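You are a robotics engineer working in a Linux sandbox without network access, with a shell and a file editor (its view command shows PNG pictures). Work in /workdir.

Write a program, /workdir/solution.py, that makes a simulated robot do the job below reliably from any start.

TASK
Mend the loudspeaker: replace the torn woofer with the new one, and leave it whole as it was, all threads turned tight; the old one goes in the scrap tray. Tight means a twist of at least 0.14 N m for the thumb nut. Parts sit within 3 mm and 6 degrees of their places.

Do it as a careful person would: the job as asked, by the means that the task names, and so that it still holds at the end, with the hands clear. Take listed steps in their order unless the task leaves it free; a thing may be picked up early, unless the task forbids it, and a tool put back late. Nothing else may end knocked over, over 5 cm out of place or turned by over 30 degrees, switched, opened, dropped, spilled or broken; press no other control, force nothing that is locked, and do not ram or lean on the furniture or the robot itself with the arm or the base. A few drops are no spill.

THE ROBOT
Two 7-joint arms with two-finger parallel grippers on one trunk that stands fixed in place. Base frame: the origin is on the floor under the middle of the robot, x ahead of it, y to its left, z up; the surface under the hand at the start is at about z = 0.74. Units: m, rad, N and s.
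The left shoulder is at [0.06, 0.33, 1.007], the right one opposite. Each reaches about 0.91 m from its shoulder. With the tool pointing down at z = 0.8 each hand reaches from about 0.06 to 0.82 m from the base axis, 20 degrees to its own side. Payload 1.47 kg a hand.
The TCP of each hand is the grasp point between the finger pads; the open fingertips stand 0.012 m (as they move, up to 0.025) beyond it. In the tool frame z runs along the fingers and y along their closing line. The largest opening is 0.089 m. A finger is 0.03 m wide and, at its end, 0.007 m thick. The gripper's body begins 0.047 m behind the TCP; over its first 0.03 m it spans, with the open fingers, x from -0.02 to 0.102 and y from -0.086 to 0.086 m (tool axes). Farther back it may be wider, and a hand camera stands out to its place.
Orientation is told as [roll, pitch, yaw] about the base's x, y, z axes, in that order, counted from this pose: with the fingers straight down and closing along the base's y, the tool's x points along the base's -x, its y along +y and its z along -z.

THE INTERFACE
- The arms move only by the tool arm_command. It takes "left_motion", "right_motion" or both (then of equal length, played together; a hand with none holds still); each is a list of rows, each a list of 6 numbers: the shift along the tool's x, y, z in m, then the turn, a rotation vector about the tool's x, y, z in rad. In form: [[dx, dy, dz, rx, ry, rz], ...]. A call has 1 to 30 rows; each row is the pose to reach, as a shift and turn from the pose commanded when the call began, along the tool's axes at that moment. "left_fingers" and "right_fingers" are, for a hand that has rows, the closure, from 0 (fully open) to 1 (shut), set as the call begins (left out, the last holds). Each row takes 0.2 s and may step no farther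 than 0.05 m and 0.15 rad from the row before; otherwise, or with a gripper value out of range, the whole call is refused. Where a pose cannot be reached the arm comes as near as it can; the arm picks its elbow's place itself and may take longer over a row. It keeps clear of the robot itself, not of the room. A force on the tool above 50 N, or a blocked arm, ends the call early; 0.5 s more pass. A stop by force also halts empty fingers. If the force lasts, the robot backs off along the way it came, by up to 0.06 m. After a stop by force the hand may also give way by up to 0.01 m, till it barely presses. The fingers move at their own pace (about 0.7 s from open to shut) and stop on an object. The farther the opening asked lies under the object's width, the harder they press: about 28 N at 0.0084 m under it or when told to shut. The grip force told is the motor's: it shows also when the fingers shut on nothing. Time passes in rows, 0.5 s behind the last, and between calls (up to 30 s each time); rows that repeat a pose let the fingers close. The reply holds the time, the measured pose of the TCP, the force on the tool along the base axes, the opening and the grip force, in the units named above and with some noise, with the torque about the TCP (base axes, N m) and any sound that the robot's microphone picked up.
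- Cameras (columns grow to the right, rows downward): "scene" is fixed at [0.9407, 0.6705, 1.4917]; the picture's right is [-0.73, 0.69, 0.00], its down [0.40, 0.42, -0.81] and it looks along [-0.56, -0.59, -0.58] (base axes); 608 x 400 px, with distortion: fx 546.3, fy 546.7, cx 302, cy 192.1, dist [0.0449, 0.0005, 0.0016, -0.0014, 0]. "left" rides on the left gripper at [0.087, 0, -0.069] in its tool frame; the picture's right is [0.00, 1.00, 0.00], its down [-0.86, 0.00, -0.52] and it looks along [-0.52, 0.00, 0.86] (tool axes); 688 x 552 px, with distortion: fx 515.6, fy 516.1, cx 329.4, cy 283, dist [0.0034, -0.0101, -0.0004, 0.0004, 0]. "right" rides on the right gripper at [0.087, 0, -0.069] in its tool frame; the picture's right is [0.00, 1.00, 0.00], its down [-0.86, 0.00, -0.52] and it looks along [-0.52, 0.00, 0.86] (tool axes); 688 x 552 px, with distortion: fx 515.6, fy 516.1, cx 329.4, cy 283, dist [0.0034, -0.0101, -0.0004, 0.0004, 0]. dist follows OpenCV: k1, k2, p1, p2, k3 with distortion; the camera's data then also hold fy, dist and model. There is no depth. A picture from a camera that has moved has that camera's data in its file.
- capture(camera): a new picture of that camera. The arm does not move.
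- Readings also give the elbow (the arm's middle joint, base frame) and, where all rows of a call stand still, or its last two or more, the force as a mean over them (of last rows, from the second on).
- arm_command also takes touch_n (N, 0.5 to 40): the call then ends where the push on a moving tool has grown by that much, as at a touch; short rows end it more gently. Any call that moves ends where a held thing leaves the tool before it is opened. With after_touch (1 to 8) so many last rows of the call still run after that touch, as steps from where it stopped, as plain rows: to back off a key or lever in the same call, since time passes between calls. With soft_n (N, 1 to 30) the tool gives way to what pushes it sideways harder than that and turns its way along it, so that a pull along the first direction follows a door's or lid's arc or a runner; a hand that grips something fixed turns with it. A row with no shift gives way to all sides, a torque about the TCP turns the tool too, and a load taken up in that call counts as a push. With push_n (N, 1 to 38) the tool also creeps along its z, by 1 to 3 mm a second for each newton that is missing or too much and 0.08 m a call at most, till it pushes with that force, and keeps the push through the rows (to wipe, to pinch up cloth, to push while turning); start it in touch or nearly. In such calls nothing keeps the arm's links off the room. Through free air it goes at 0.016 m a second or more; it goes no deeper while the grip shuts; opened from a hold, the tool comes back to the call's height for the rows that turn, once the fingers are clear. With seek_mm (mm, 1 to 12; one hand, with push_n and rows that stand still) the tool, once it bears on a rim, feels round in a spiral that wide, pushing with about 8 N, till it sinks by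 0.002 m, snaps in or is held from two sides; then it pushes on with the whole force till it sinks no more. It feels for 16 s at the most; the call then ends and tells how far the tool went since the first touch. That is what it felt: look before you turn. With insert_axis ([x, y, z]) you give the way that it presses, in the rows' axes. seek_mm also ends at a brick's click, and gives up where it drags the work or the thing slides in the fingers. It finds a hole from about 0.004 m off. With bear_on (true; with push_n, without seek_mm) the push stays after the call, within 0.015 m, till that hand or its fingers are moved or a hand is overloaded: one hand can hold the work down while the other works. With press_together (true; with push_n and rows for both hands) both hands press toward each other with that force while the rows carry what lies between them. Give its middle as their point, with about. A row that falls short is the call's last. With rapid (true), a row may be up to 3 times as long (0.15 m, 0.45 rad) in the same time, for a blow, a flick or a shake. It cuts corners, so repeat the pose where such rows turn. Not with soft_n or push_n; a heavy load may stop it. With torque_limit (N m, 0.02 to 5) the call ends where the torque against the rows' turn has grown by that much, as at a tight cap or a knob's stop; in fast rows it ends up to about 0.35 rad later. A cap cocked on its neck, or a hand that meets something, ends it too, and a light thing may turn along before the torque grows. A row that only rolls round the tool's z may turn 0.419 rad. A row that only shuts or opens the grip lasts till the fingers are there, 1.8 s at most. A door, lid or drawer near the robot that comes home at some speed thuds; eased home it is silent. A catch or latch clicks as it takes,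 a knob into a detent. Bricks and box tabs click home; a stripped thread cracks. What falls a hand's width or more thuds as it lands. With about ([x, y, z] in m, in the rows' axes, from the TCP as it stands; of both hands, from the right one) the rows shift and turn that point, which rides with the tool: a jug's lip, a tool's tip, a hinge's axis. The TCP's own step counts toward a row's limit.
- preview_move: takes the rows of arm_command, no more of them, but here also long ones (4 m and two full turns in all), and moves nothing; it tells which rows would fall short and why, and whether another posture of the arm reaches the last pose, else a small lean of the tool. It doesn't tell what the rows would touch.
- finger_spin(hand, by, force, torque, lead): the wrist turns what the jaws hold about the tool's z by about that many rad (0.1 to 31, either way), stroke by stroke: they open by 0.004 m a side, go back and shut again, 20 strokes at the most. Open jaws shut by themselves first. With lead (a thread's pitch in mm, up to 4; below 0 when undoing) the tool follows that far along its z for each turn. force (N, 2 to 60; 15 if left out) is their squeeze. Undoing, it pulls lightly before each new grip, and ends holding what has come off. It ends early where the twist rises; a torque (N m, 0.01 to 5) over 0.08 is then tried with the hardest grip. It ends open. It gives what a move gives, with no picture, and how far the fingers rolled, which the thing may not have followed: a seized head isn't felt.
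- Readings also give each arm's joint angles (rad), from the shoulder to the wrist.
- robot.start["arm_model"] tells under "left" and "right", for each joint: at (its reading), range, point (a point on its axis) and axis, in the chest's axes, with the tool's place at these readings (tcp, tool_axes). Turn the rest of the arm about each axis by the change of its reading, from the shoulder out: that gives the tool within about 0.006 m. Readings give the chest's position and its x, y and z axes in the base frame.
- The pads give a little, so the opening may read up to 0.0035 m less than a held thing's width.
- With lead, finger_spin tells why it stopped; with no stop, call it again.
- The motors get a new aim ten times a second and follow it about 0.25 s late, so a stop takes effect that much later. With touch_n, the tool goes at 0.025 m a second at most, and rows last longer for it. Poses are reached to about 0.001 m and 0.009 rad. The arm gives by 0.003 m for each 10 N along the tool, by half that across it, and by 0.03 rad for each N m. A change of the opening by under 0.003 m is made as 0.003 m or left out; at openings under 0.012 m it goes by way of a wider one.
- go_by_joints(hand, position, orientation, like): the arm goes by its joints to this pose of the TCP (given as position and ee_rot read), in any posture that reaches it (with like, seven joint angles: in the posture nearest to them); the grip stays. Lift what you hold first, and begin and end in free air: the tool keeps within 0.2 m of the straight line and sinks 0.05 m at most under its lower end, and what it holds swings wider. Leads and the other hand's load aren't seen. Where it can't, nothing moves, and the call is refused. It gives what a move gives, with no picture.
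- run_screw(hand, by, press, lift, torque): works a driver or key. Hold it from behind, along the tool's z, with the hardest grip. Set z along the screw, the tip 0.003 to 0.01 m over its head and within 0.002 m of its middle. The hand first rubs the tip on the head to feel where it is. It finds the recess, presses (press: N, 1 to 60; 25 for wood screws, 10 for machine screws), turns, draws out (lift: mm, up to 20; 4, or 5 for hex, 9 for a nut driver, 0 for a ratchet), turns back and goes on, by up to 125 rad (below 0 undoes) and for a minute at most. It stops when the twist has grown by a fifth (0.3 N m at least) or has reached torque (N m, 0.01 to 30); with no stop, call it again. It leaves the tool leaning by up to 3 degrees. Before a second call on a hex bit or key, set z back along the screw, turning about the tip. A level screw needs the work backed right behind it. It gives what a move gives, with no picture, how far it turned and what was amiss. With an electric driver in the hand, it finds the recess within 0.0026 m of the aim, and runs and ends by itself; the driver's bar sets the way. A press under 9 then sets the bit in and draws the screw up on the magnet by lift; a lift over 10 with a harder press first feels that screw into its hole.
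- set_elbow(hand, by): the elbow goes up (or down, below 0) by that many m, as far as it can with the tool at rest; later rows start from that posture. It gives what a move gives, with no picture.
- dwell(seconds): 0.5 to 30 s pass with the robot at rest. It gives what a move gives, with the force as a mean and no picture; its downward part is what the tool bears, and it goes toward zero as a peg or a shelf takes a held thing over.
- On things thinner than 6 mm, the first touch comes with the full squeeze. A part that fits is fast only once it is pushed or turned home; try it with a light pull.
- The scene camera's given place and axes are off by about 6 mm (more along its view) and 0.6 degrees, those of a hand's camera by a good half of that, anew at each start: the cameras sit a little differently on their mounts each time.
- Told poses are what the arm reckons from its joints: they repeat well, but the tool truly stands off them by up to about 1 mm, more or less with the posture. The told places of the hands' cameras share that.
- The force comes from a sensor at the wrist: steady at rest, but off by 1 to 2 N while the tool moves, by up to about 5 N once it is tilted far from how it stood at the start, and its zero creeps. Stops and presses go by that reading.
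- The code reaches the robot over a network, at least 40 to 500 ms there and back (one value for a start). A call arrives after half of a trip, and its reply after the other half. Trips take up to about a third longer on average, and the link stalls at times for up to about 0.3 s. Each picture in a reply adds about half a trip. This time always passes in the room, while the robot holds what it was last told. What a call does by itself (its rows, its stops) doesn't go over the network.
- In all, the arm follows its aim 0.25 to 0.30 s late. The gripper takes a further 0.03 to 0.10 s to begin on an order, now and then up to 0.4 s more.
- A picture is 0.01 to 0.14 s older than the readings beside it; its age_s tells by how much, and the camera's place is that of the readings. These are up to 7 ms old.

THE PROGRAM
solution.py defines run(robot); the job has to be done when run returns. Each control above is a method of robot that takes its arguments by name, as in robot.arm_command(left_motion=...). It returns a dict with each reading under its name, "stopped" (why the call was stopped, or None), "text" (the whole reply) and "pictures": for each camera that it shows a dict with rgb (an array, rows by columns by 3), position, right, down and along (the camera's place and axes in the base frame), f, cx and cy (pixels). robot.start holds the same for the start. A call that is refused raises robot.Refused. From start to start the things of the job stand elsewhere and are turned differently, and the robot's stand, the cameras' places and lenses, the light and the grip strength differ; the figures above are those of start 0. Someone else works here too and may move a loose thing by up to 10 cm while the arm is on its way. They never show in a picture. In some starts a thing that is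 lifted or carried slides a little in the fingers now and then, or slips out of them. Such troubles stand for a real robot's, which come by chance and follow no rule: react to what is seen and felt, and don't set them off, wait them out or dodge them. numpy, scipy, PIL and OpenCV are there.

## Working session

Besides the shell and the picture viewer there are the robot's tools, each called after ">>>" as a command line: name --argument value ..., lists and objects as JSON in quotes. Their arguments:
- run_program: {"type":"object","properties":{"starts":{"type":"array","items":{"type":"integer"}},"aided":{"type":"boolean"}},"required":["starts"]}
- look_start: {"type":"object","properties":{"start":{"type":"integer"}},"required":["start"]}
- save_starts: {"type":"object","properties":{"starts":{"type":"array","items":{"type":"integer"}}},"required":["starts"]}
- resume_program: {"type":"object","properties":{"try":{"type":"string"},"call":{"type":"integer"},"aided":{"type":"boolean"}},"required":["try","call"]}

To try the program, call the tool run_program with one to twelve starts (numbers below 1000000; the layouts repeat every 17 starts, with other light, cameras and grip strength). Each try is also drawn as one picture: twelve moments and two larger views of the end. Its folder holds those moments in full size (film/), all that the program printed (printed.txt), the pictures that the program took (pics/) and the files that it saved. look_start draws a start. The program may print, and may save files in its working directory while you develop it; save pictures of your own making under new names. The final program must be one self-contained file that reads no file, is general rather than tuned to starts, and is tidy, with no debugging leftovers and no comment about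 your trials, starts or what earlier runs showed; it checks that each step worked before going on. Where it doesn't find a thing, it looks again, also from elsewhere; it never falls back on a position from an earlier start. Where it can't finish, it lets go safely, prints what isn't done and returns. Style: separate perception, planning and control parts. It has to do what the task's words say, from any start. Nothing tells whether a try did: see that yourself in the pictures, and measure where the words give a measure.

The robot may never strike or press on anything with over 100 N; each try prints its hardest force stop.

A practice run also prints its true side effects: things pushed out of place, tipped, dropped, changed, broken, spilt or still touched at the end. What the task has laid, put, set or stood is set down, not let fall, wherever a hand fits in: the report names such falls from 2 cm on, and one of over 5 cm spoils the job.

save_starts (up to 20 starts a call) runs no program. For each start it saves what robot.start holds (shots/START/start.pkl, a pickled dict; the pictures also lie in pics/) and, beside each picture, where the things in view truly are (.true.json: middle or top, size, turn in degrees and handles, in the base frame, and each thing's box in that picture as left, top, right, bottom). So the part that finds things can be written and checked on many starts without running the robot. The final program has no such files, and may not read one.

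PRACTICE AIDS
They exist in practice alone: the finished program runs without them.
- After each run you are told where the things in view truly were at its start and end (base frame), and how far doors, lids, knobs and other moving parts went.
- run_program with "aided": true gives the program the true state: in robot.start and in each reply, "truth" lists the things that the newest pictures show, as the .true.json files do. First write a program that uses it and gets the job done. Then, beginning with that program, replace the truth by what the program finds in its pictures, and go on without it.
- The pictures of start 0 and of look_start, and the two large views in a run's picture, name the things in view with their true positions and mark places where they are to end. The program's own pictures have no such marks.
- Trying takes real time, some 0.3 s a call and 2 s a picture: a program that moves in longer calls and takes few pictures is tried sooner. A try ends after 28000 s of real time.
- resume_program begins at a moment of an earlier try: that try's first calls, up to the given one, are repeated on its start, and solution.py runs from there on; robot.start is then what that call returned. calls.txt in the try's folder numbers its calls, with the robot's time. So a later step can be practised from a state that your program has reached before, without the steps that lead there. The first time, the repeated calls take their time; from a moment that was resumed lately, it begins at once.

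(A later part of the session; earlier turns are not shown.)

>>> run_program --starts '[10,13,18,29,38,39,40,43,45,44,49,47]' --aided true

```text
start 10: the program ran to its end; ended at 1342 s after 711 calls; force stops 0; side effects: none; picture: runs/011_start10/film.png
truly, at the start (base frame, m): speaker cabinet middle [0.376, 0.075, 0.807], turned -60.0 degrees; new woofer middle [0.355, 0.341, 0.781], turned -102.0 degrees; wire guard middle [0.359, 0.105, 0.884], turned -60.0 degrees; thumb nut middle [0.386, 0.057, 0.877], turned -60.0 degrees; thumb nut middle [0.387, 0.165, 0.877], turned -60.0 degrees; thumb nut middle [0.293, 0.112, 0.877], turned -60.0 degrees; torn woofer middle [0.359, 0.105, 0.843], turned -60.0 degrees; scrap tray top [0.364, -0.213, 0.744], turned -87.0 degrees; scrap tray middle [0.364, -0.213, 0.752], turned -87.0 degrees; blue spares tray middle [0.357, 0.348, 0.746], turned -102.0 degrees
truly, at the end (base frame, m): speaker cabinet middle [0.376, 0.075, 0.807], turned -60.0 degrees; new woofer middle [0.358, 0.106, 0.843], turned -60.0 degrees; wire guard middle [0.358, 0.106, 0.884], turned -60.0 degrees; thumb nut middle [0.386, 0.057, 0.877], turned -6.0 degrees; thumb nut middle [0.387, 0.166, 0.877], turned 54.0 degrees; thumb nut middle [0.292, 0.112, 0.877], turned -76.0 degrees; torn woofer middle [0.368, -0.219, 0.781], turned -60.0 degrees; scrap tray middle [0.364, -0.213, 0.752], turned -87.0 degrees
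The loudspeaker is mended and the torn woofer is in the scrap tray.

start 13: the program ran to its end; ended at 1349 s after 597 calls; force stops 0; side effects: none; picture: runs/011_start13/film.png
truly, at the start (base frame, m): speaker cabinet middle [0.613, 0.03, 0.807], turned -84.0 degrees; new woofer middle [0.538, 0.304, 0.781], turned -64.0 degrees; wire guard middle [0.609, 0.065, 0.884], turned -84.0 degrees; thumb nut middle [0.615, 0.01, 0.877], turned -84.0 degrees; thumb nut middle [0.658, 0.109, 0.877], turned -84.0 degrees; thumb nut middle [0.551, 0.097, 0.877], turned -84.0 degrees; torn woofer middle [0.609, 0.065, 0.843], turned -84.0 degrees; scrap tray top [0.646, -0.276, 0.744], turned -105.0 degrees
truly, at the end (base frame, m): speaker cabinet middle [0.612, 0.03, 0.807], turned -84.0 degrees; new woofer middle [0.538, 0.304, 0.781], turned -64.0 degrees; wire guard middle [0.749, 0.271, 0.758], turned -5.0 degrees; thumb nut middle [0.576, -0.011, 0.871], turned -90.0 degrees; thumb nut middle [0.656, 0.138, 0.871], turned -30.0 degrees; thumb nut middle [0.544, 0.127, 0.871], turned -31.0 degrees; torn woofer middle [0.537, -0.201, 0.806], turned 91.0 degrees; scrap tray top [0.632, -0.273, 0.744], turned -104.0 degrees
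Trouble: a pose was out of reach.
Trouble: a pose was out of reach.
Trouble: a pose was out of reach.
Trouble: a pose was out of reach.
Trouble: a pose was out of reach.
Trouble: a pose was out of reach.
Trouble: a pose was out of reach.
Trouble: a pose was out of reach.
Trouble: a pose was out of reach.
Trouble: the torn woofer slipped out of the fingers.
Trouble: a pose was out of reach.
Trouble: the torn woofer is nowhere to be seen.
Stopped: the torn woofer is nowhere to be seen. Not done: putting the torn woofer in the scrap tray; fitting the new woofer; fitting the guard; tightening the first thumb nut; tightening the second thumb nut; tightening the third thumb nut; seeing that the torn woofer is still in the scrap tray.

start 18: the program ran to its end; ended at 1254 s after 731 calls; force stops 0; side effects: none; picture: runs/011_start18/film.png
truly, at the start (base frame, m): speaker cabinet middle [0.493, 0.058, 0.807], turned -127.0 degrees; new woofer middle [0.429, 0.358, 0.781], turned -93.0 degrees; wire guard middle [0.514, 0.086, 0.884], turned -127.0 degrees; thumb nut middle [0.481, 0.042, 0.877], turned -127.0 degrees; thumb nut middle [0.581, 0.084, 0.877], turned -127.0 degrees; thumb nut middle [0.494, 0.149, 0.877], turned -127.0 degrees; torn woofer middle [0.514, 0.086, 0.843], turned -127.0 degrees; scrap tray top [0.413, -0.266, 0.744], turned -78.0 degrees; scrap tray middle [0.413, -0.266, 0.752], turned -78.0 degrees
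truly, at the end (base frame, m): speaker cabinet middle [0.494, 0.058, 0.807], turned -127.0 degrees; new woofer middle [0.515, 0.086, 0.843], turned -127.0 degrees; wire guard middle [0.515, 0.087, 0.884], turned -127.0 degrees; thumb nut middle [0.482, 0.042, 0.877], turned -87.0 degrees; thumb nut middle [0.581, 0.085, 0.877], turned 141.0 degrees; thumb nut middle [0.494, 0.149, 0.877], turned -51.0 degrees; torn woofer middle [0.406, -0.262, 0.781], turned 180.0 degrees; scrap tray top [0.413, -0.266, 0.744], turned -78.0 degrees; scrap tray middle [0.413, -0.266, 0.752], turned -78.0 degrees
Trouble: the second thumb nut met something on its way.
Trouble: the second thumb nut met something on its way.
Trouble: the second thumb nut met something on its way.
Trouble: the third thumb nut has slid in the fingers.
The loudspeaker is mended and the torn woofer is in the scrap tray.

start 29: the program ran to its end; ended at 1280 s after 725 calls; force stops 0; side effects: none; picture: runs/011_start29/film.png
truly, at the start (base frame, m): speaker cabinet middle [0.605, 0.027, 0.807], turned -108.0 degrees; new woofer middle [0.455, 0.317, 0.781], turned -109.0 degrees; wire guard middle [0.616, 0.06, 0.884], turned -108.0 degrees; thumb nut middle [0.599, 0.008, 0.877], turned -108.0 degrees; thumb nut middle [0.679, 0.08, 0.877], turned -108.0 degrees; thumb nut middle [0.577, 0.114, 0.877], turned -108.0 degrees; torn woofer middle [0.616, 0.06, 0.843], turned -108.0 degrees; scrap tray top [0.499, -0.247, 0.744], turned -92.0 degrees; scrap tray middle [0.499, -0.247, 0.752], turned -92.0 degrees; blue spares tray middle [0.457, 0.324, 0.746], turned -109.0 degrees
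truly, at the end (base frame, m): speaker cabinet middle [0.605, 0.027, 0.807], turned -108.0 degrees; new woofer middle [0.616, 0.06, 0.843], turned -108.0 degrees; wire guard middle [0.616, 0.061, 0.884], turned -108.0 degrees; thumb nut middle [0.599, 0.007, 0.877], turned 109.0 degrees; thumb nut middle [0.679, 0.08, 0.877], turned -135.0 degrees; thumb nut middle [0.576, 0.113, 0.877], turned -54.0 degrees; torn woofer middle [0.483, -0.232, 0.781], turned -170.0 degrees
Trouble: the second thumb nut has slid in the fingers.
The loudspeaker is mended and the torn woofer is in the scrap tray.

start 38: the program ran to its end; ended at 1365 s after 685 calls; force stops 0; side effects: none; picture: runs/011_start38/film.png
truly, at the start (base frame, m): speaker cabinet middle [0.506, 0.171, 0.807], turned -113.0 degrees; new woofer middle [0.507, 0.42, 0.781], turned -96.0 degrees; wire guard middle [0.52, 0.203, 0.884], turned -113.0 degrees; thumb nut middle [0.498, 0.152, 0.877], turned -113.0 degrees; thumb nut middle [0.585, 0.217, 0.877], turned -113.0 degrees; thumb nut middle [0.485, 0.26, 0.877], turned -113.0 degrees; torn woofer middle [0.52, 0.203, 0.843], turned -113.0 degrees; scrap tray top [0.541, -0.144, 0.744], turned -113.0 degrees; blue spares tray middle [0.507, 0.427, 0.746], turned -96.0 degrees
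truly, at the end (base frame, m): speaker cabinet middle [0.505, 0.171, 0.807], turned -113.0 degrees; new woofer middle [0.518, 0.204, 0.843], turned -113.0 degrees; wire guard middle [0.519, 0.204, 0.884], turned -113.0 degrees; thumb nut middle [0.497, 0.153, 0.877], turned -60.0 degrees; thumb nut middle [0.583, 0.218, 0.877], turned -153.0 degrees; thumb nut middle [0.484, 0.26, 0.877], turned -96.0 degrees; torn woofer middle [0.535, -0.144, 0.781], turned -165.0 degrees; scrap tray top [0.541, -0.144, 0.744], turned -113.0 degrees
The loudspeaker is mended and the torn woofer is in the scrap tray.

start 39: the program ran to its end; ended at 1336 s after 678 calls; force stops 0; side effects: none; picture: runs/011_start39/film.png
truly, at the start (base frame, m): speaker cabinet middle [0.61, 0.088, 0.807], turned -76.0 degrees; new woofer middle [0.428, 0.401, 0.781], turned -74.0 degrees; wire guard middle [0.601, 0.122, 0.884], turned -76.0 degrees; thumb nut middle [0.614, 0.068, 0.877], turned -76.0 degrees; thumb nut middle [0.645, 0.172, 0.877], turned -76.0 degrees; thumb nut middle [0.54, 0.147, 0.877], turned -76.0 degrees; torn woofer middle [0.601, 0.122, 0.843], turned -76.0 degrees; scrap tray top [0.392, -0.197, 0.744], turned -128.0 degrees; blue spares tray middle [0.426, 0.408, 0.746], turned -74.0 degrees; scrap tray middle [0.392, -0.197, 0.752], turned -128.0 degrees
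truly, at the end (base frame, m): speaker cabinet middle [0.609, 0.088, 0.807], turned -76.0 degrees; new woofer middle [0.601, 0.122, 0.843], turned -77.0 degrees; wire guard middle [0.601, 0.123, 0.884], turned -76.0 degrees; thumb nut middle [0.614, 0.068, 0.877], turned 141.0 degrees; thumb nut middle [0.645, 0.172, 0.877], turned -95.0 degrees; thumb nut middle [0.539, 0.147, 0.877], turned -27.0 degrees; torn woofer middle [0.397, -0.203, 0.781], turned -60.0 degrees; scrap tray top [0.392, -0.197, 0.744], turned -128.0 degrees
Trouble: the fingers met something on the way to the second thumb nut.
The loudspeaker is mended and the torn woofer is in the scrap tray.

start 40: the program ran to its end; ended at 1269 s after 663 calls; force stops 0; side effects: none; picture: runs/011_start40/film.png
truly, at the start (base frame, m): speaker cabinet middle [0.545, 0.107, 0.807], turned -140.0 degrees; new woofer middle [0.523, 0.391, 0.781], turned -119.0 degrees; wire guard middle [0.572, 0.129, 0.884], turned -140.0 degrees; thumb nut middle [0.529, 0.094, 0.877], turned -140.0 degrees; thumb nut middle [0.636, 0.112, 0.877], turned -140.0 degrees; thumb nut middle [0.567, 0.196, 0.877], turned -140.0 degrees; torn woofer middle [0.572, 0.129, 0.843], turned -140.0 degrees; scrap tray top [0.458, -0.178, 0.744], turned -94.0 degrees; blue spares tray middle [0.526, 0.397, 0.746], turned -119.0 degrees; scrap tray middle [0.458, -0.178, 0.752], turned -94.0 degrees
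truly, at the end (base frame, m): speaker cabinet middle [0.546, 0.107, 0.807], turned -140.0 degrees; new woofer middle [0.572, 0.129, 0.843], turned -141.0 degrees; wire guard middle [0.573, 0.13, 0.884], turned -140.0 degrees; thumb nut middle [0.53, 0.094, 0.877], turned 23.0 degrees; thumb nut middle [0.636, 0.112, 0.877], turned -83.0 degrees; thumb nut middle [0.567, 0.195, 0.877], turned 62.0 degrees; torn woofer middle [0.453, -0.178, 0.781], turned -170.0 degrees
The loudspeaker is mended and the torn woofer is in the scrap tray.

start 43: the program ran to its end; ended at 1210 s after 687 calls; force stops 0; side effects: none; picture: runs/011_start43/film.png
truly, at the start (base frame, m): speaker cabinet middle [0.479, 0.065, 0.807], turned -115.0 degrees; new woofer middle [0.441, 0.366, 0.781], turned -85.0 degrees; wire guard middle [0.493, 0.097, 0.884], turned -115.0 degrees; thumb nut middle [0.47, 0.047, 0.877], turned -115.0 degrees; thumb nut middle [0.559, 0.109, 0.877], turned -115.0 degrees; thumb nut middle [0.461, 0.154, 0.877], turned -115.0 degrees; torn woofer middle [0.493, 0.097, 0.843], turned -115.0 degrees; scrap tray top [0.425, -0.256, 0.744], turned -85.0 degrees; scrap tray middle [0.425, -0.256, 0.752], turned -85.0 degrees; blue spares tray middle [0.44, 0.373, 0.746], turned -85.0 degrees
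truly, at the end (base frame, m): speaker cabinet middle [0.478, 0.065, 0.807], turned -115.0 degrees; new woofer middle [0.493, 0.097, 0.843], turned -116.0 degrees; wire guard middle [0.493, 0.098, 0.884], turned -115.0 degrees; thumb nut middle [0.469, 0.047, 0.877], turned 106.0 degrees; thumb nut middle [0.558, 0.108, 0.877], turned -143.0 degrees; thumb nut middle [0.461, 0.155, 0.877], turned 7.0 degrees; torn woofer middle [0.42, -0.255, 0.781], turned -179.0 degrees; scrap tray top [0.425, -0.256, 0.744], turned -85.0 degrees; scrap tray middle [0.425, -0.256, 0.752], turned -85.0 degrees
The loudspeaker is mended and the torn woofer is in the scrap tray.

start 45: the program ran to its end; ended at 1406 s after 751 calls; force stops 0; side effects: none; picture: runs/011_start45/film.png
truly, at the start (base frame, m): speaker cabinet middle [0.593, 0.15, 0.807], turned -108.0 degrees; new woofer middle [0.522, 0.446, 0.781], turned -99.0 degrees; wire guard middle [0.604, 0.183, 0.884], turned -108.0 degrees; thumb nut middle [0.587, 0.131, 0.877], turned -108.0 degrees; thumb nut middle [0.667, 0.203, 0.877], turned -108.0 degrees; thumb nut middle [0.565, 0.237, 0.877], turned -108.0 degrees; torn woofer middle [0.604, 0.183, 0.843], turned -108.0 degrees; scrap tray top [0.558, -0.137, 0.744], turned -86.0 degrees; blue spares tray middle [0.523, 0.453, 0.746], turned -99.0 degrees
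truly, at the end (base frame, m): speaker cabinet middle [0.592, 0.151, 0.807], turned -108.0 degrees; new woofer middle [0.603, 0.183, 0.843], turned -108.0 degrees; wire guard middle [0.603, 0.184, 0.884], turned -108.0 degrees; thumb nut middle [0.586, 0.131, 0.877], turned -108.0 degrees; thumb nut middle [0.666, 0.204, 0.877], turned -144.0 degrees; thumb nut middle [0.563, 0.237, 0.877], turned 101.0 degrees; torn woofer middle [0.551, -0.138, 0.781], turned -165.0 degrees; scrap tray top [0.558, -0.137, 0.744], turned -86.0 degrees
Trouble: the new woofer does not go down over the studs.
Trouble: the guard is no longer where it was.
The loudspeaker is mended and the torn woofer is in the scrap tray.

start 44: the program ran to its end; ended at 1328 s after 695 calls; force stops 0; side effects: none; picture: runs/011_start44/film.png
truly, at the start (base frame, m): speaker cabinet middle [0.376, 0.075, 0.807], turned -60.0 degrees; new woofer middle [0.355, 0.341, 0.781], turned -102.0 degrees; wire guard middle [0.359, 0.105, 0.884], turned -60.0 degrees; thumb nut middle [0.386, 0.057, 0.877], turned -60.0 degrees; thumb nut middle [0.387, 0.165, 0.877], turned -60.0 degrees; thumb nut middle [0.293, 0.112, 0.877], turned -60.0 degrees; torn woofer middle [0.359, 0.105, 0.843], turned -60.0 degrees; scrap tray top [0.364, -0.213, 0.744], turned -87.0 degrees; scrap tray middle [0.364, -0.213, 0.752], turned -87.0 degrees; blue spares tray middle [0.357, 0.348, 0.746], turned -102.0 degrees
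truly, at the end (base frame, m): speaker cabinet middle [0.375, 0.075, 0.807], turned -61.0 degrees; new woofer middle [0.358, 0.105, 0.843], turned -61.0 degrees; wire guard middle [0.358, 0.106, 0.884], turned -61.0 degrees; thumb nut middle [0.385, 0.057, 0.877], turned -20.0 degrees; thumb nut middle [0.387, 0.165, 0.877], turned 51.0 degrees; thumb nut middle [0.292, 0.112, 0.877], turned -71.0 degrees; torn woofer middle [0.368, -0.219, 0.781], turned -60.0 degrees; scrap tray top [0.364, -0.213, 0.744], turned -87.0 degrees; scrap tray middle [0.364, -0.213, 0.752], turned -87.0 degrees
The loudspeaker is mended and the torn woofer is in the scrap tray.

start 49: the program ran to its end; ended at 402 s after 222 calls; force stops 0; side effects: none; picture: runs/011_start49/film.png
truly, at the start (base frame, m): speaker cabinet middle [0.684, 0.224, 0.807], turned -136.0 degrees; new woofer middle [0.48, 0.474, 0.781], turned -88.0 degrees; wire guard middle [0.709, 0.248, 0.884], turned -136.0 degrees; thumb nut middle [0.67, 0.21, 0.877], turned -136.0 degrees; thumb nut middle [0.774, 0.237, 0.877], turned -136.0 degrees; thumb nut middle [0.699, 0.314, 0.877], turned -136.0 degrees; torn woofer middle [0.709, 0.248, 0.843], turned -136.0 degrees; scrap tray top [0.579, -0.061, 0.744], turned -58.0 degrees; blue spares tray middle [0.48, 0.481, 0.746], turned -88.0 degrees; scrap tray middle [0.579, -0.061, 0.752], turned -58.0 degrees
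truly, at the end (base frame, m): speaker cabinet middle [0.659, 0.231, 0.807], turned -131.0 degrees; new woofer middle [0.48, 0.474, 0.781], turned -88.0 degrees; wire guard middle [0.681, 0.257, 0.884], turned -131.0 degrees; thumb nut middle [0.666, 0.177, 0.871], turned -132.0 degrees; thumb nut middle [0.684, 0.345, 0.871], turned -106.0 degrees; thumb nut middle [0.665, 0.321, 0.877], turned -130.0 degrees; torn woofer middle [0.681, 0.257, 0.843], turned -131.0 degrees; scrap tray top [0.579, -0.061, 0.744], turned -58.0 degrees
Trouble: the second thumb nut met something on its way.
Trouble: the second thumb nut met something on its way.
Trouble: the second thumb nut met something on its way.
Trouble: the second thumb nut met something on its way.
Trouble: the second thumb nut met something on its way.
Trouble: the second thumb nut met something on its way.
Trouble: the second thumb nut met something on its way.
Trouble: the second thumb nut met something on its way.
Trouble: the second thumb nut met something on its way.
Trouble: the second thumb nut met something on its way.
Trouble: the second thumb nut met something on its way.
Trouble: the second thumb nut met something on its way.
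Stopped: the second thumb nut met something on its way. Not done: taking off the second thumb nut; taking off the third thumb nut; taking off the guard; putting the torn woofer in the scrap tray; fitting the new woofer; fitting the guard; tightening the first thumb nut; tightening the second thumb nut; tightening the third thumb nut; seeing that the torn woofer is still in the scrap tray.

start 47: the program ran to its end; ended at 1260 s after 683 calls; force stops 0; side effects: none; picture: runs/011_start47/film.png
truly, at the start (base frame, m): speaker cabinet middle [0.613, 0.03, 0.807], turned -84.0 degrees; new woofer middle [0.538, 0.304, 0.781], turned -64.0 degrees; wire guard middle [0.609, 0.065, 0.884], turned -84.0 degrees; thumb nut middle [0.615, 0.01, 0.877], turned -84.0 degrees; thumb nut middle [0.658, 0.109, 0.877], turned -84.0 degrees; thumb nut middle [0.551, 0.097, 0.877], turned -84.0 degrees; torn woofer middle [0.609, 0.065, 0.843], turned -84.0 degrees; scrap tray top [0.646, -0.276, 0.744], turned -105.0 degrees; blue spares tray middle [0.535, 0.31, 0.746], turned -64.0 degrees; scrap tray middle [0.646, -0.276, 0.752], turned -105.0 degrees
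truly, at the end (base frame, m): speaker cabinet middle [0.612, 0.03, 0.807], turned -84.0 degrees; new woofer middle [0.538, 0.304, 0.781], turned -64.0 degrees; wire guard middle [0.751, 0.271, 0.758], turned -5.0 degrees; thumb nut middle [0.656, -0.001, 0.871], turned -84.0 degrees; thumb nut middle [0.656, 0.139, 0.871], turned -29.0 degrees; thumb nut middle [0.545, 0.128, 0.871], turned -34.0 degrees; torn woofer middle [0.632, -0.257, 0.781], turned -45.0 degrees; scrap tray top [0.646, -0.276, 0.744], turned -105.0 degrees
Trouble: a pose was out of reach.
Trouble: a pose was out of reach.
Trouble: a pose was out of reach.
Trouble: a pose was out of reach.
Trouble: a pose was out of reach.
Trouble: a pose was out of reach.
Trouble: a pose was out of reach.
Trouble: a pose was out of reach.
Trouble: a pose was out of reach.
Trouble: a pose was out of reach.
Trouble: a pose was out of reach.
Trouble: a pose was out of reach.
Stopped: a pose was out of reach. Not done: putting the torn woofer in the scrap tray; fitting the new woofer; fitting the guard; tightening the first thumb nut; tightening the second thumb nut; tightening the third thumb nut; seeing that the torn woofer is still in the scrap tray.
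```

```bash
cd /workdir && ls && wc -l src/*.py && cat src/a_head.py && cat src/c_plan.py
```

```text
base.py
cam.py
ex1.py
ex2.py
final.py
geo.py
lay.py
lg.sh
mk.sh
mock.py
mont.py
pics
pt.py
rp.py
runs
shots
solution.py
src
start0
t1.py
t10.py
t11.py
t12.py
t13.py
t14.py
t15.py
t16.py
t2.py
t3.py
t4.py
t5.py
t6.py
t7.py
t8.py
t9.py
tmp
vw.py
   77 src/a_head.py
  405 src/b_see.py
  182 src/c_plan.py
  115 src/d_arm.py
  330 src/e_bench.py
  313 src/f_job.py
   90 src/z_dev.py
 1512 total
"""Replace a loudspeaker's torn woofer with the new one.

The file has three parts: perception (edge models of the parts, fitted to the
pictures), planning (reach, wrist angles, places to put things) and control
(moves of one arm, and the job's steps built from them).
"""
from collections import namedtuple
from functools import partial

import cv2
import numpy as np
from scipy.spatial.transform import Rotation

UP = np.array([0.0, 0.0, 1.0])
THIRDS = np.radians([0.0, 120.0, 240.0])


def heading(angle):
    return np.array([np.cos(angle), np.sin(angle), 0.0])


def wrap(angle, period=2 * np.pi):
    return (angle + period / 2) % period - period / 2


def turn(vector):
    return Rotation.from_rotvec(vector).as_matrix()


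def at_height(point, z):
    return np.array([point[0], point[1], z])


def apart(a, b):
    """Distance of two points as seen from above."""
    return float(np.hypot(a[0] - b[0], a[1] - b[1]))


def outside(dx, dy):
    """Distance from a rectangle, given how far a point lies beyond its sides (below 0: inside it)."""
    return np.hypot(np.maximum(dx, 0), np.maximum(dy, 0)) + np.minimum(np.maximum(dx, dy), 0)


class Pose(namedtuple("Pose", "p R")):
    """A place p and axes R."""

    @staticmethod
    def level(point, yaw=0.0):
        return Pose(np.array(point, float), turn(yaw * UP))

    def __matmul__(self, other):
        return Pose(self.p + self.R @ other.p, self.R @ other.R)

    def inverse(self):
        return Pose(-self.R.T @ self.p, self.R.T)

    def point(self, local):
        return self.p + np.asarray(local, float) @ self.R.T

    def nudged(self, step):
        """Shifted along its own axes by step[:3] and turned about them by step[3:]."""
        return self @ Pose(np.array(step[:3], float), turn(step[3:]))

    def lifted(self, height):
        """Shifted along its own z."""
        return self.shifted(height * self.R[:, 2])

    def shifted(self, step):
        return Pose(self.p + step, self.R)

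    @property
    def yaw(self):
        return float(np.arctan2(self.R[1, 0], self.R[0, 0]))

    @property
    def tilt(self):
        return float(np.arccos(np.clip(self.R[2, 2], -1, 1)))


# --------------------------------------------------------------------------
# Planning
#
# A hand's pose has its origin in the TCP, z up along the fingers, y along
# their closing line and x pointing away from the hand's camera.
# --------------------------------------------------------------------------

SHOULDER = np.array([0.06, 0.33, 1.007])
STRETCH = 0.643             # the farthest that the wrist is taken from the shoulder
NEAREST = 0.25              # the nearest that the TCP is brought to it
WRIST_LIMIT = 2.8
CRUISE = 0.118              # height over the baffle at which the empty hand travels
NUT_REACH = 0.692           # how far from the shoulder a nut can be worked on
PARKING = np.array([[x, side * y, 0.0] for x, y in ((-0.062, 0.056), (0.078, 0.040), (0.145, 0.055), (0.11, 0.058))
                    for side in (-1, 1)])


def bearing(point):
    return float(np.arctan2(point[1] - SHOULDER[1], point[0] - SHOULDER[0]))


def wrist_angle(hand):
    """The hand's turn from the way it stands with the wrist in the middle of its range."""
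    return wrap(hand.yaw - bearing(hand.p) - np.pi)


def upright_hand(point, wrist=0.0):
    return Pose.level(point, bearing(point) + np.pi + wrist)


def slack(hand):
    """How much farther the arm could stretch at this pose of the hand."""
    x, y, z = hand.lifted(0.247).inverse().point(SHOULDER)
    return STRETCH - np.hypot(np.hypot(x, y) - 0.076, z)


def within_reach(hand, extra=0.0):
    for _ in range(5):
        outward = min(slack(hand) + extra, 0) + max(NEAREST - apart(hand.p, SHOULDER), 0)
        hand = hand.shifted(outward * heading(bearing(hand.p)))
    return hand


def viewing_pose(point, height, wrist):
    """The hand, height over the point, placed so that the point shows in the middle of its picture."""
    hand = upright_hand(point + height * UP, wrist)
    return within_reach(hand.nudged([0.087 - 0.445 * (height + 0.069), 0, 0, 0, 0, 0]))


def line(start, end, stride, spin):
    """Poses from start to end, turning by spin about the vertical."""
    lean = Rotation.from_matrix(start.R.T @ turn(-spin * UP) @ end.R).as_rotvec()
    count = int(max(np.linalg.norm(end.p - start.p) / stride, (abs(spin) + np.linalg.norm(lean)) / 0.14)) + 1
    return [Pose(start.p + t * (end.p - start.p), turn(t * spin * UP) @ start.R @ turn(t * lean))
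            for t in np.arange(1, count + 1) / count]


def grip_pose(part, pose, spin, lean=0.0):
    """The hand on a part, turned by spin about the part's axis and leaning away from its camera."""
    pinch = pose.nudged([0, 0, part.grip - PADS, 0, 0, spin]).nudged([0, 0, 0, 0, lean, 0])
    return pinch.nudged([-0.012 * lean, 0, PADS, 0, 0, 0])


def reaching_lean(part, point):
    """The least that the hand must lean to reach a part that stands at the point, or None."""
    for lean in (0.0, 0.25, 0.4, 0.5, 0.6, 0.7):
        if slack(grip_pose(part, upright_hand(point), 0.0, lean).lifted(0.04)) > -0.005:
            return lean
    return None


def body_room(hand, cabinet):
    """The gap between the gripper's body and the cabinet with what stands on it."""
    outline = hand.point([[x, y, 0.047] for x in (-0.11, -0.045, 0.025) for y in (-0.07, 0, 0.07)])
    over = outline[:, 2] - cabinet.p[2] - FLANGE - KNOB_TOP
    return np.maximum(from_cabinet(cabinet, outline), np.where(over > 0, 1.0, -1.0)).min()


def finger_room(hand, obstacles):
    """The gap between the fingers, opened for a nut, and round obstacles given as (middle, radius)."""
    gaps = [1.0]
    for middle, radius in obstacles:
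        x, y, _ = np.abs(hand.inverse().point(middle))
        gaps.append(outside(x - 0.015, y - 0.024) - radius)
    return min(gaps)


def awkwardness(hand, cabinet):
    wrist = abs(wrist_angle(hand))
    return wrist + 20 * max(wrist - 2.2, 0) + 200 * max(0.02 - body_room(hand, cabinet), 0)


def ear_spin(part, pose, target, cabinet, lean=0.0):
    """The best of the three grips that have one of the part's ears toward the hand's camera."""
    return min(THIRDS + np.pi, key=lambda spin: sum(awkwardness(grip_pose(part, place, spin, lean), cabinet)
                                                    for place in (pose, target) if place is not None))


def standing_pose(point, hold, cabinet):
    """The level pose at the point in which a held part is best put down."""
    def cost(pose):
        hand = pose @ hold.inverse()
        return awkwardness(hand, cabinet) + 1000 * max(-slack(hand), 0)
    return min((Pose.level(point, yaw) for yaw in np.radians(np.arange(0, 360, 5))), key=cost)


def nut_yaw(point, wrist, cabinet, obstacles):
    """The hand's yaw for a nut at point: clear of all obstacles, and otherwise near the wrist angle given."""
    def cost(angle):
        hand = upright_hand(point + NUT.grip * UP, angle)
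        room = min(finger_room(hand, obstacles), body_room(hand, cabinet) - 0.01)
        return abs(angle - wrist) + 1000 * max(0.006 - room, 0)
    return upright_hand(point, min(np.linspace(-2.3, 2.3, 47), key=cost)).yaw


def stroke_range(middle, radial, way):
    """Start and length of the longest wrist stroke on a nut, turning left (way 1) or right (way -1).

    middle is the yaw with the wrist in the middle of its range. The fingers come down
    on both sides of the nut along the guard's rim, where its wires leave room for them.
    """
    starts = middle - way * np.linspace(WRIST_LIMIT, 0, 60)
    start = starts[np.abs(np.cos(starts - radial)) > 0.8][0]
    return start, middle + way * WRIST_LIMIT - start


def parking_place(cabinet, point, others):
    """The nearest free place for a nut on the baffle."""
    places = [place for place in cabinet.point(PARKING)
              if apart(place, SHOULDER) < NUT_REACH + 0.005 and all(apart(place, other) > 0.032 for other in others)]
    return min(places, key=lambda place: apart(place, point), default=None)


def is_parked(cabinet, point):
    """Whether a nut stands on the baffle, safe from its edges and clear of guard and woofer."""
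    return (from_cabinet(cabinet, point) < -0.009 and apart(point, cabinet.p) > 0.073
            and all(apart(point, stud) > 0.024 for stud in cabinet.point(STUDS)))


def way_round(cabinet, start, end):
    """Points for a nut's foot from over start to over end that keep beside the guard, not over it."""
    a, b = (cabinet.inverse().point(point) for point in (start, end))
    first = np.arctan2(a[1], a[0])
    sweep = wrap(np.arctan2(b[1], b[0]) - first)
    short = abs(sweep) < 0.7 and apart(start, end) < 0.06
    height = STUD_HEIGHT + 0.005 if short else NUT_LOOSE + NUT_HEIGHT + 0.005
    shares = np.linspace(0, 1, int(abs(sweep) / 0.7) + 2)
    radii = (1 - shares) * np.hypot(*a[:2]) + shares * np.hypot(*b[:2])
    return [cabinet.point(radius * heading(first + share * sweep) + height * UP) for share, radius in zip(shares, radii)]


def table_place(table, nearest_x):
    """The free place on the table that is nearest to the cabinet, or None."""
    places = table.clear_places(0.085)
    ranges = np.linalg.norm((places - SHOULDER)[:, :2], axis=1)
    fine = (from_cabinet(table.cabinet, places) > 0.125) & (places[:, 0] > nearest_x) & (ranges > 0.3) & (ranges < 0.7)
    costs = np.linalg.norm(places - table.centre, axis=1) + 2 * np.maximum(ranges - 0.64, 0)
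    return places[fine][costs[fine].argmin()] if fine.any() else None


def scrap_plan(tray):
    """Where the old woofer is to stand in the tray, and how far the hand must lean to reach that place."""
    middle = tray.p + (TRAY_FLOOR + WOOFER_DEPTH) * UP
    for short, most_lean in ((0.0, 0.0), (0.01, 0.0), (0.02, 0.6), (0.035, 0.7)):
        place = middle - short * heading(bearing(middle))
        lean = reaching_lean(OLD_WOOFER, place)
        if lean is not None and lean <= most_lean:
            return place, lean
    return None, None


def sits_at(part, pose, seat):
    """Whether a woofer or the guard is down on its studs."""
    return (apart(pose.p, seat.p) < 0.0025 and abs(pose.p[2] - seat.p[2]) < 0.002 and pose.tilt < 0.04
            and abs(wrap(pose.yaw - seat.yaw, part.period)) < 0.06)


def stands_in(tray, woofer):
    x, y, z = tray.inverse().point(woofer.p)
    return max(abs(x), abs(y)) < TRAY_HALF - 0.035 and z < TRAY_FLOOR + WOOFER_DEPTH + 0.008
```

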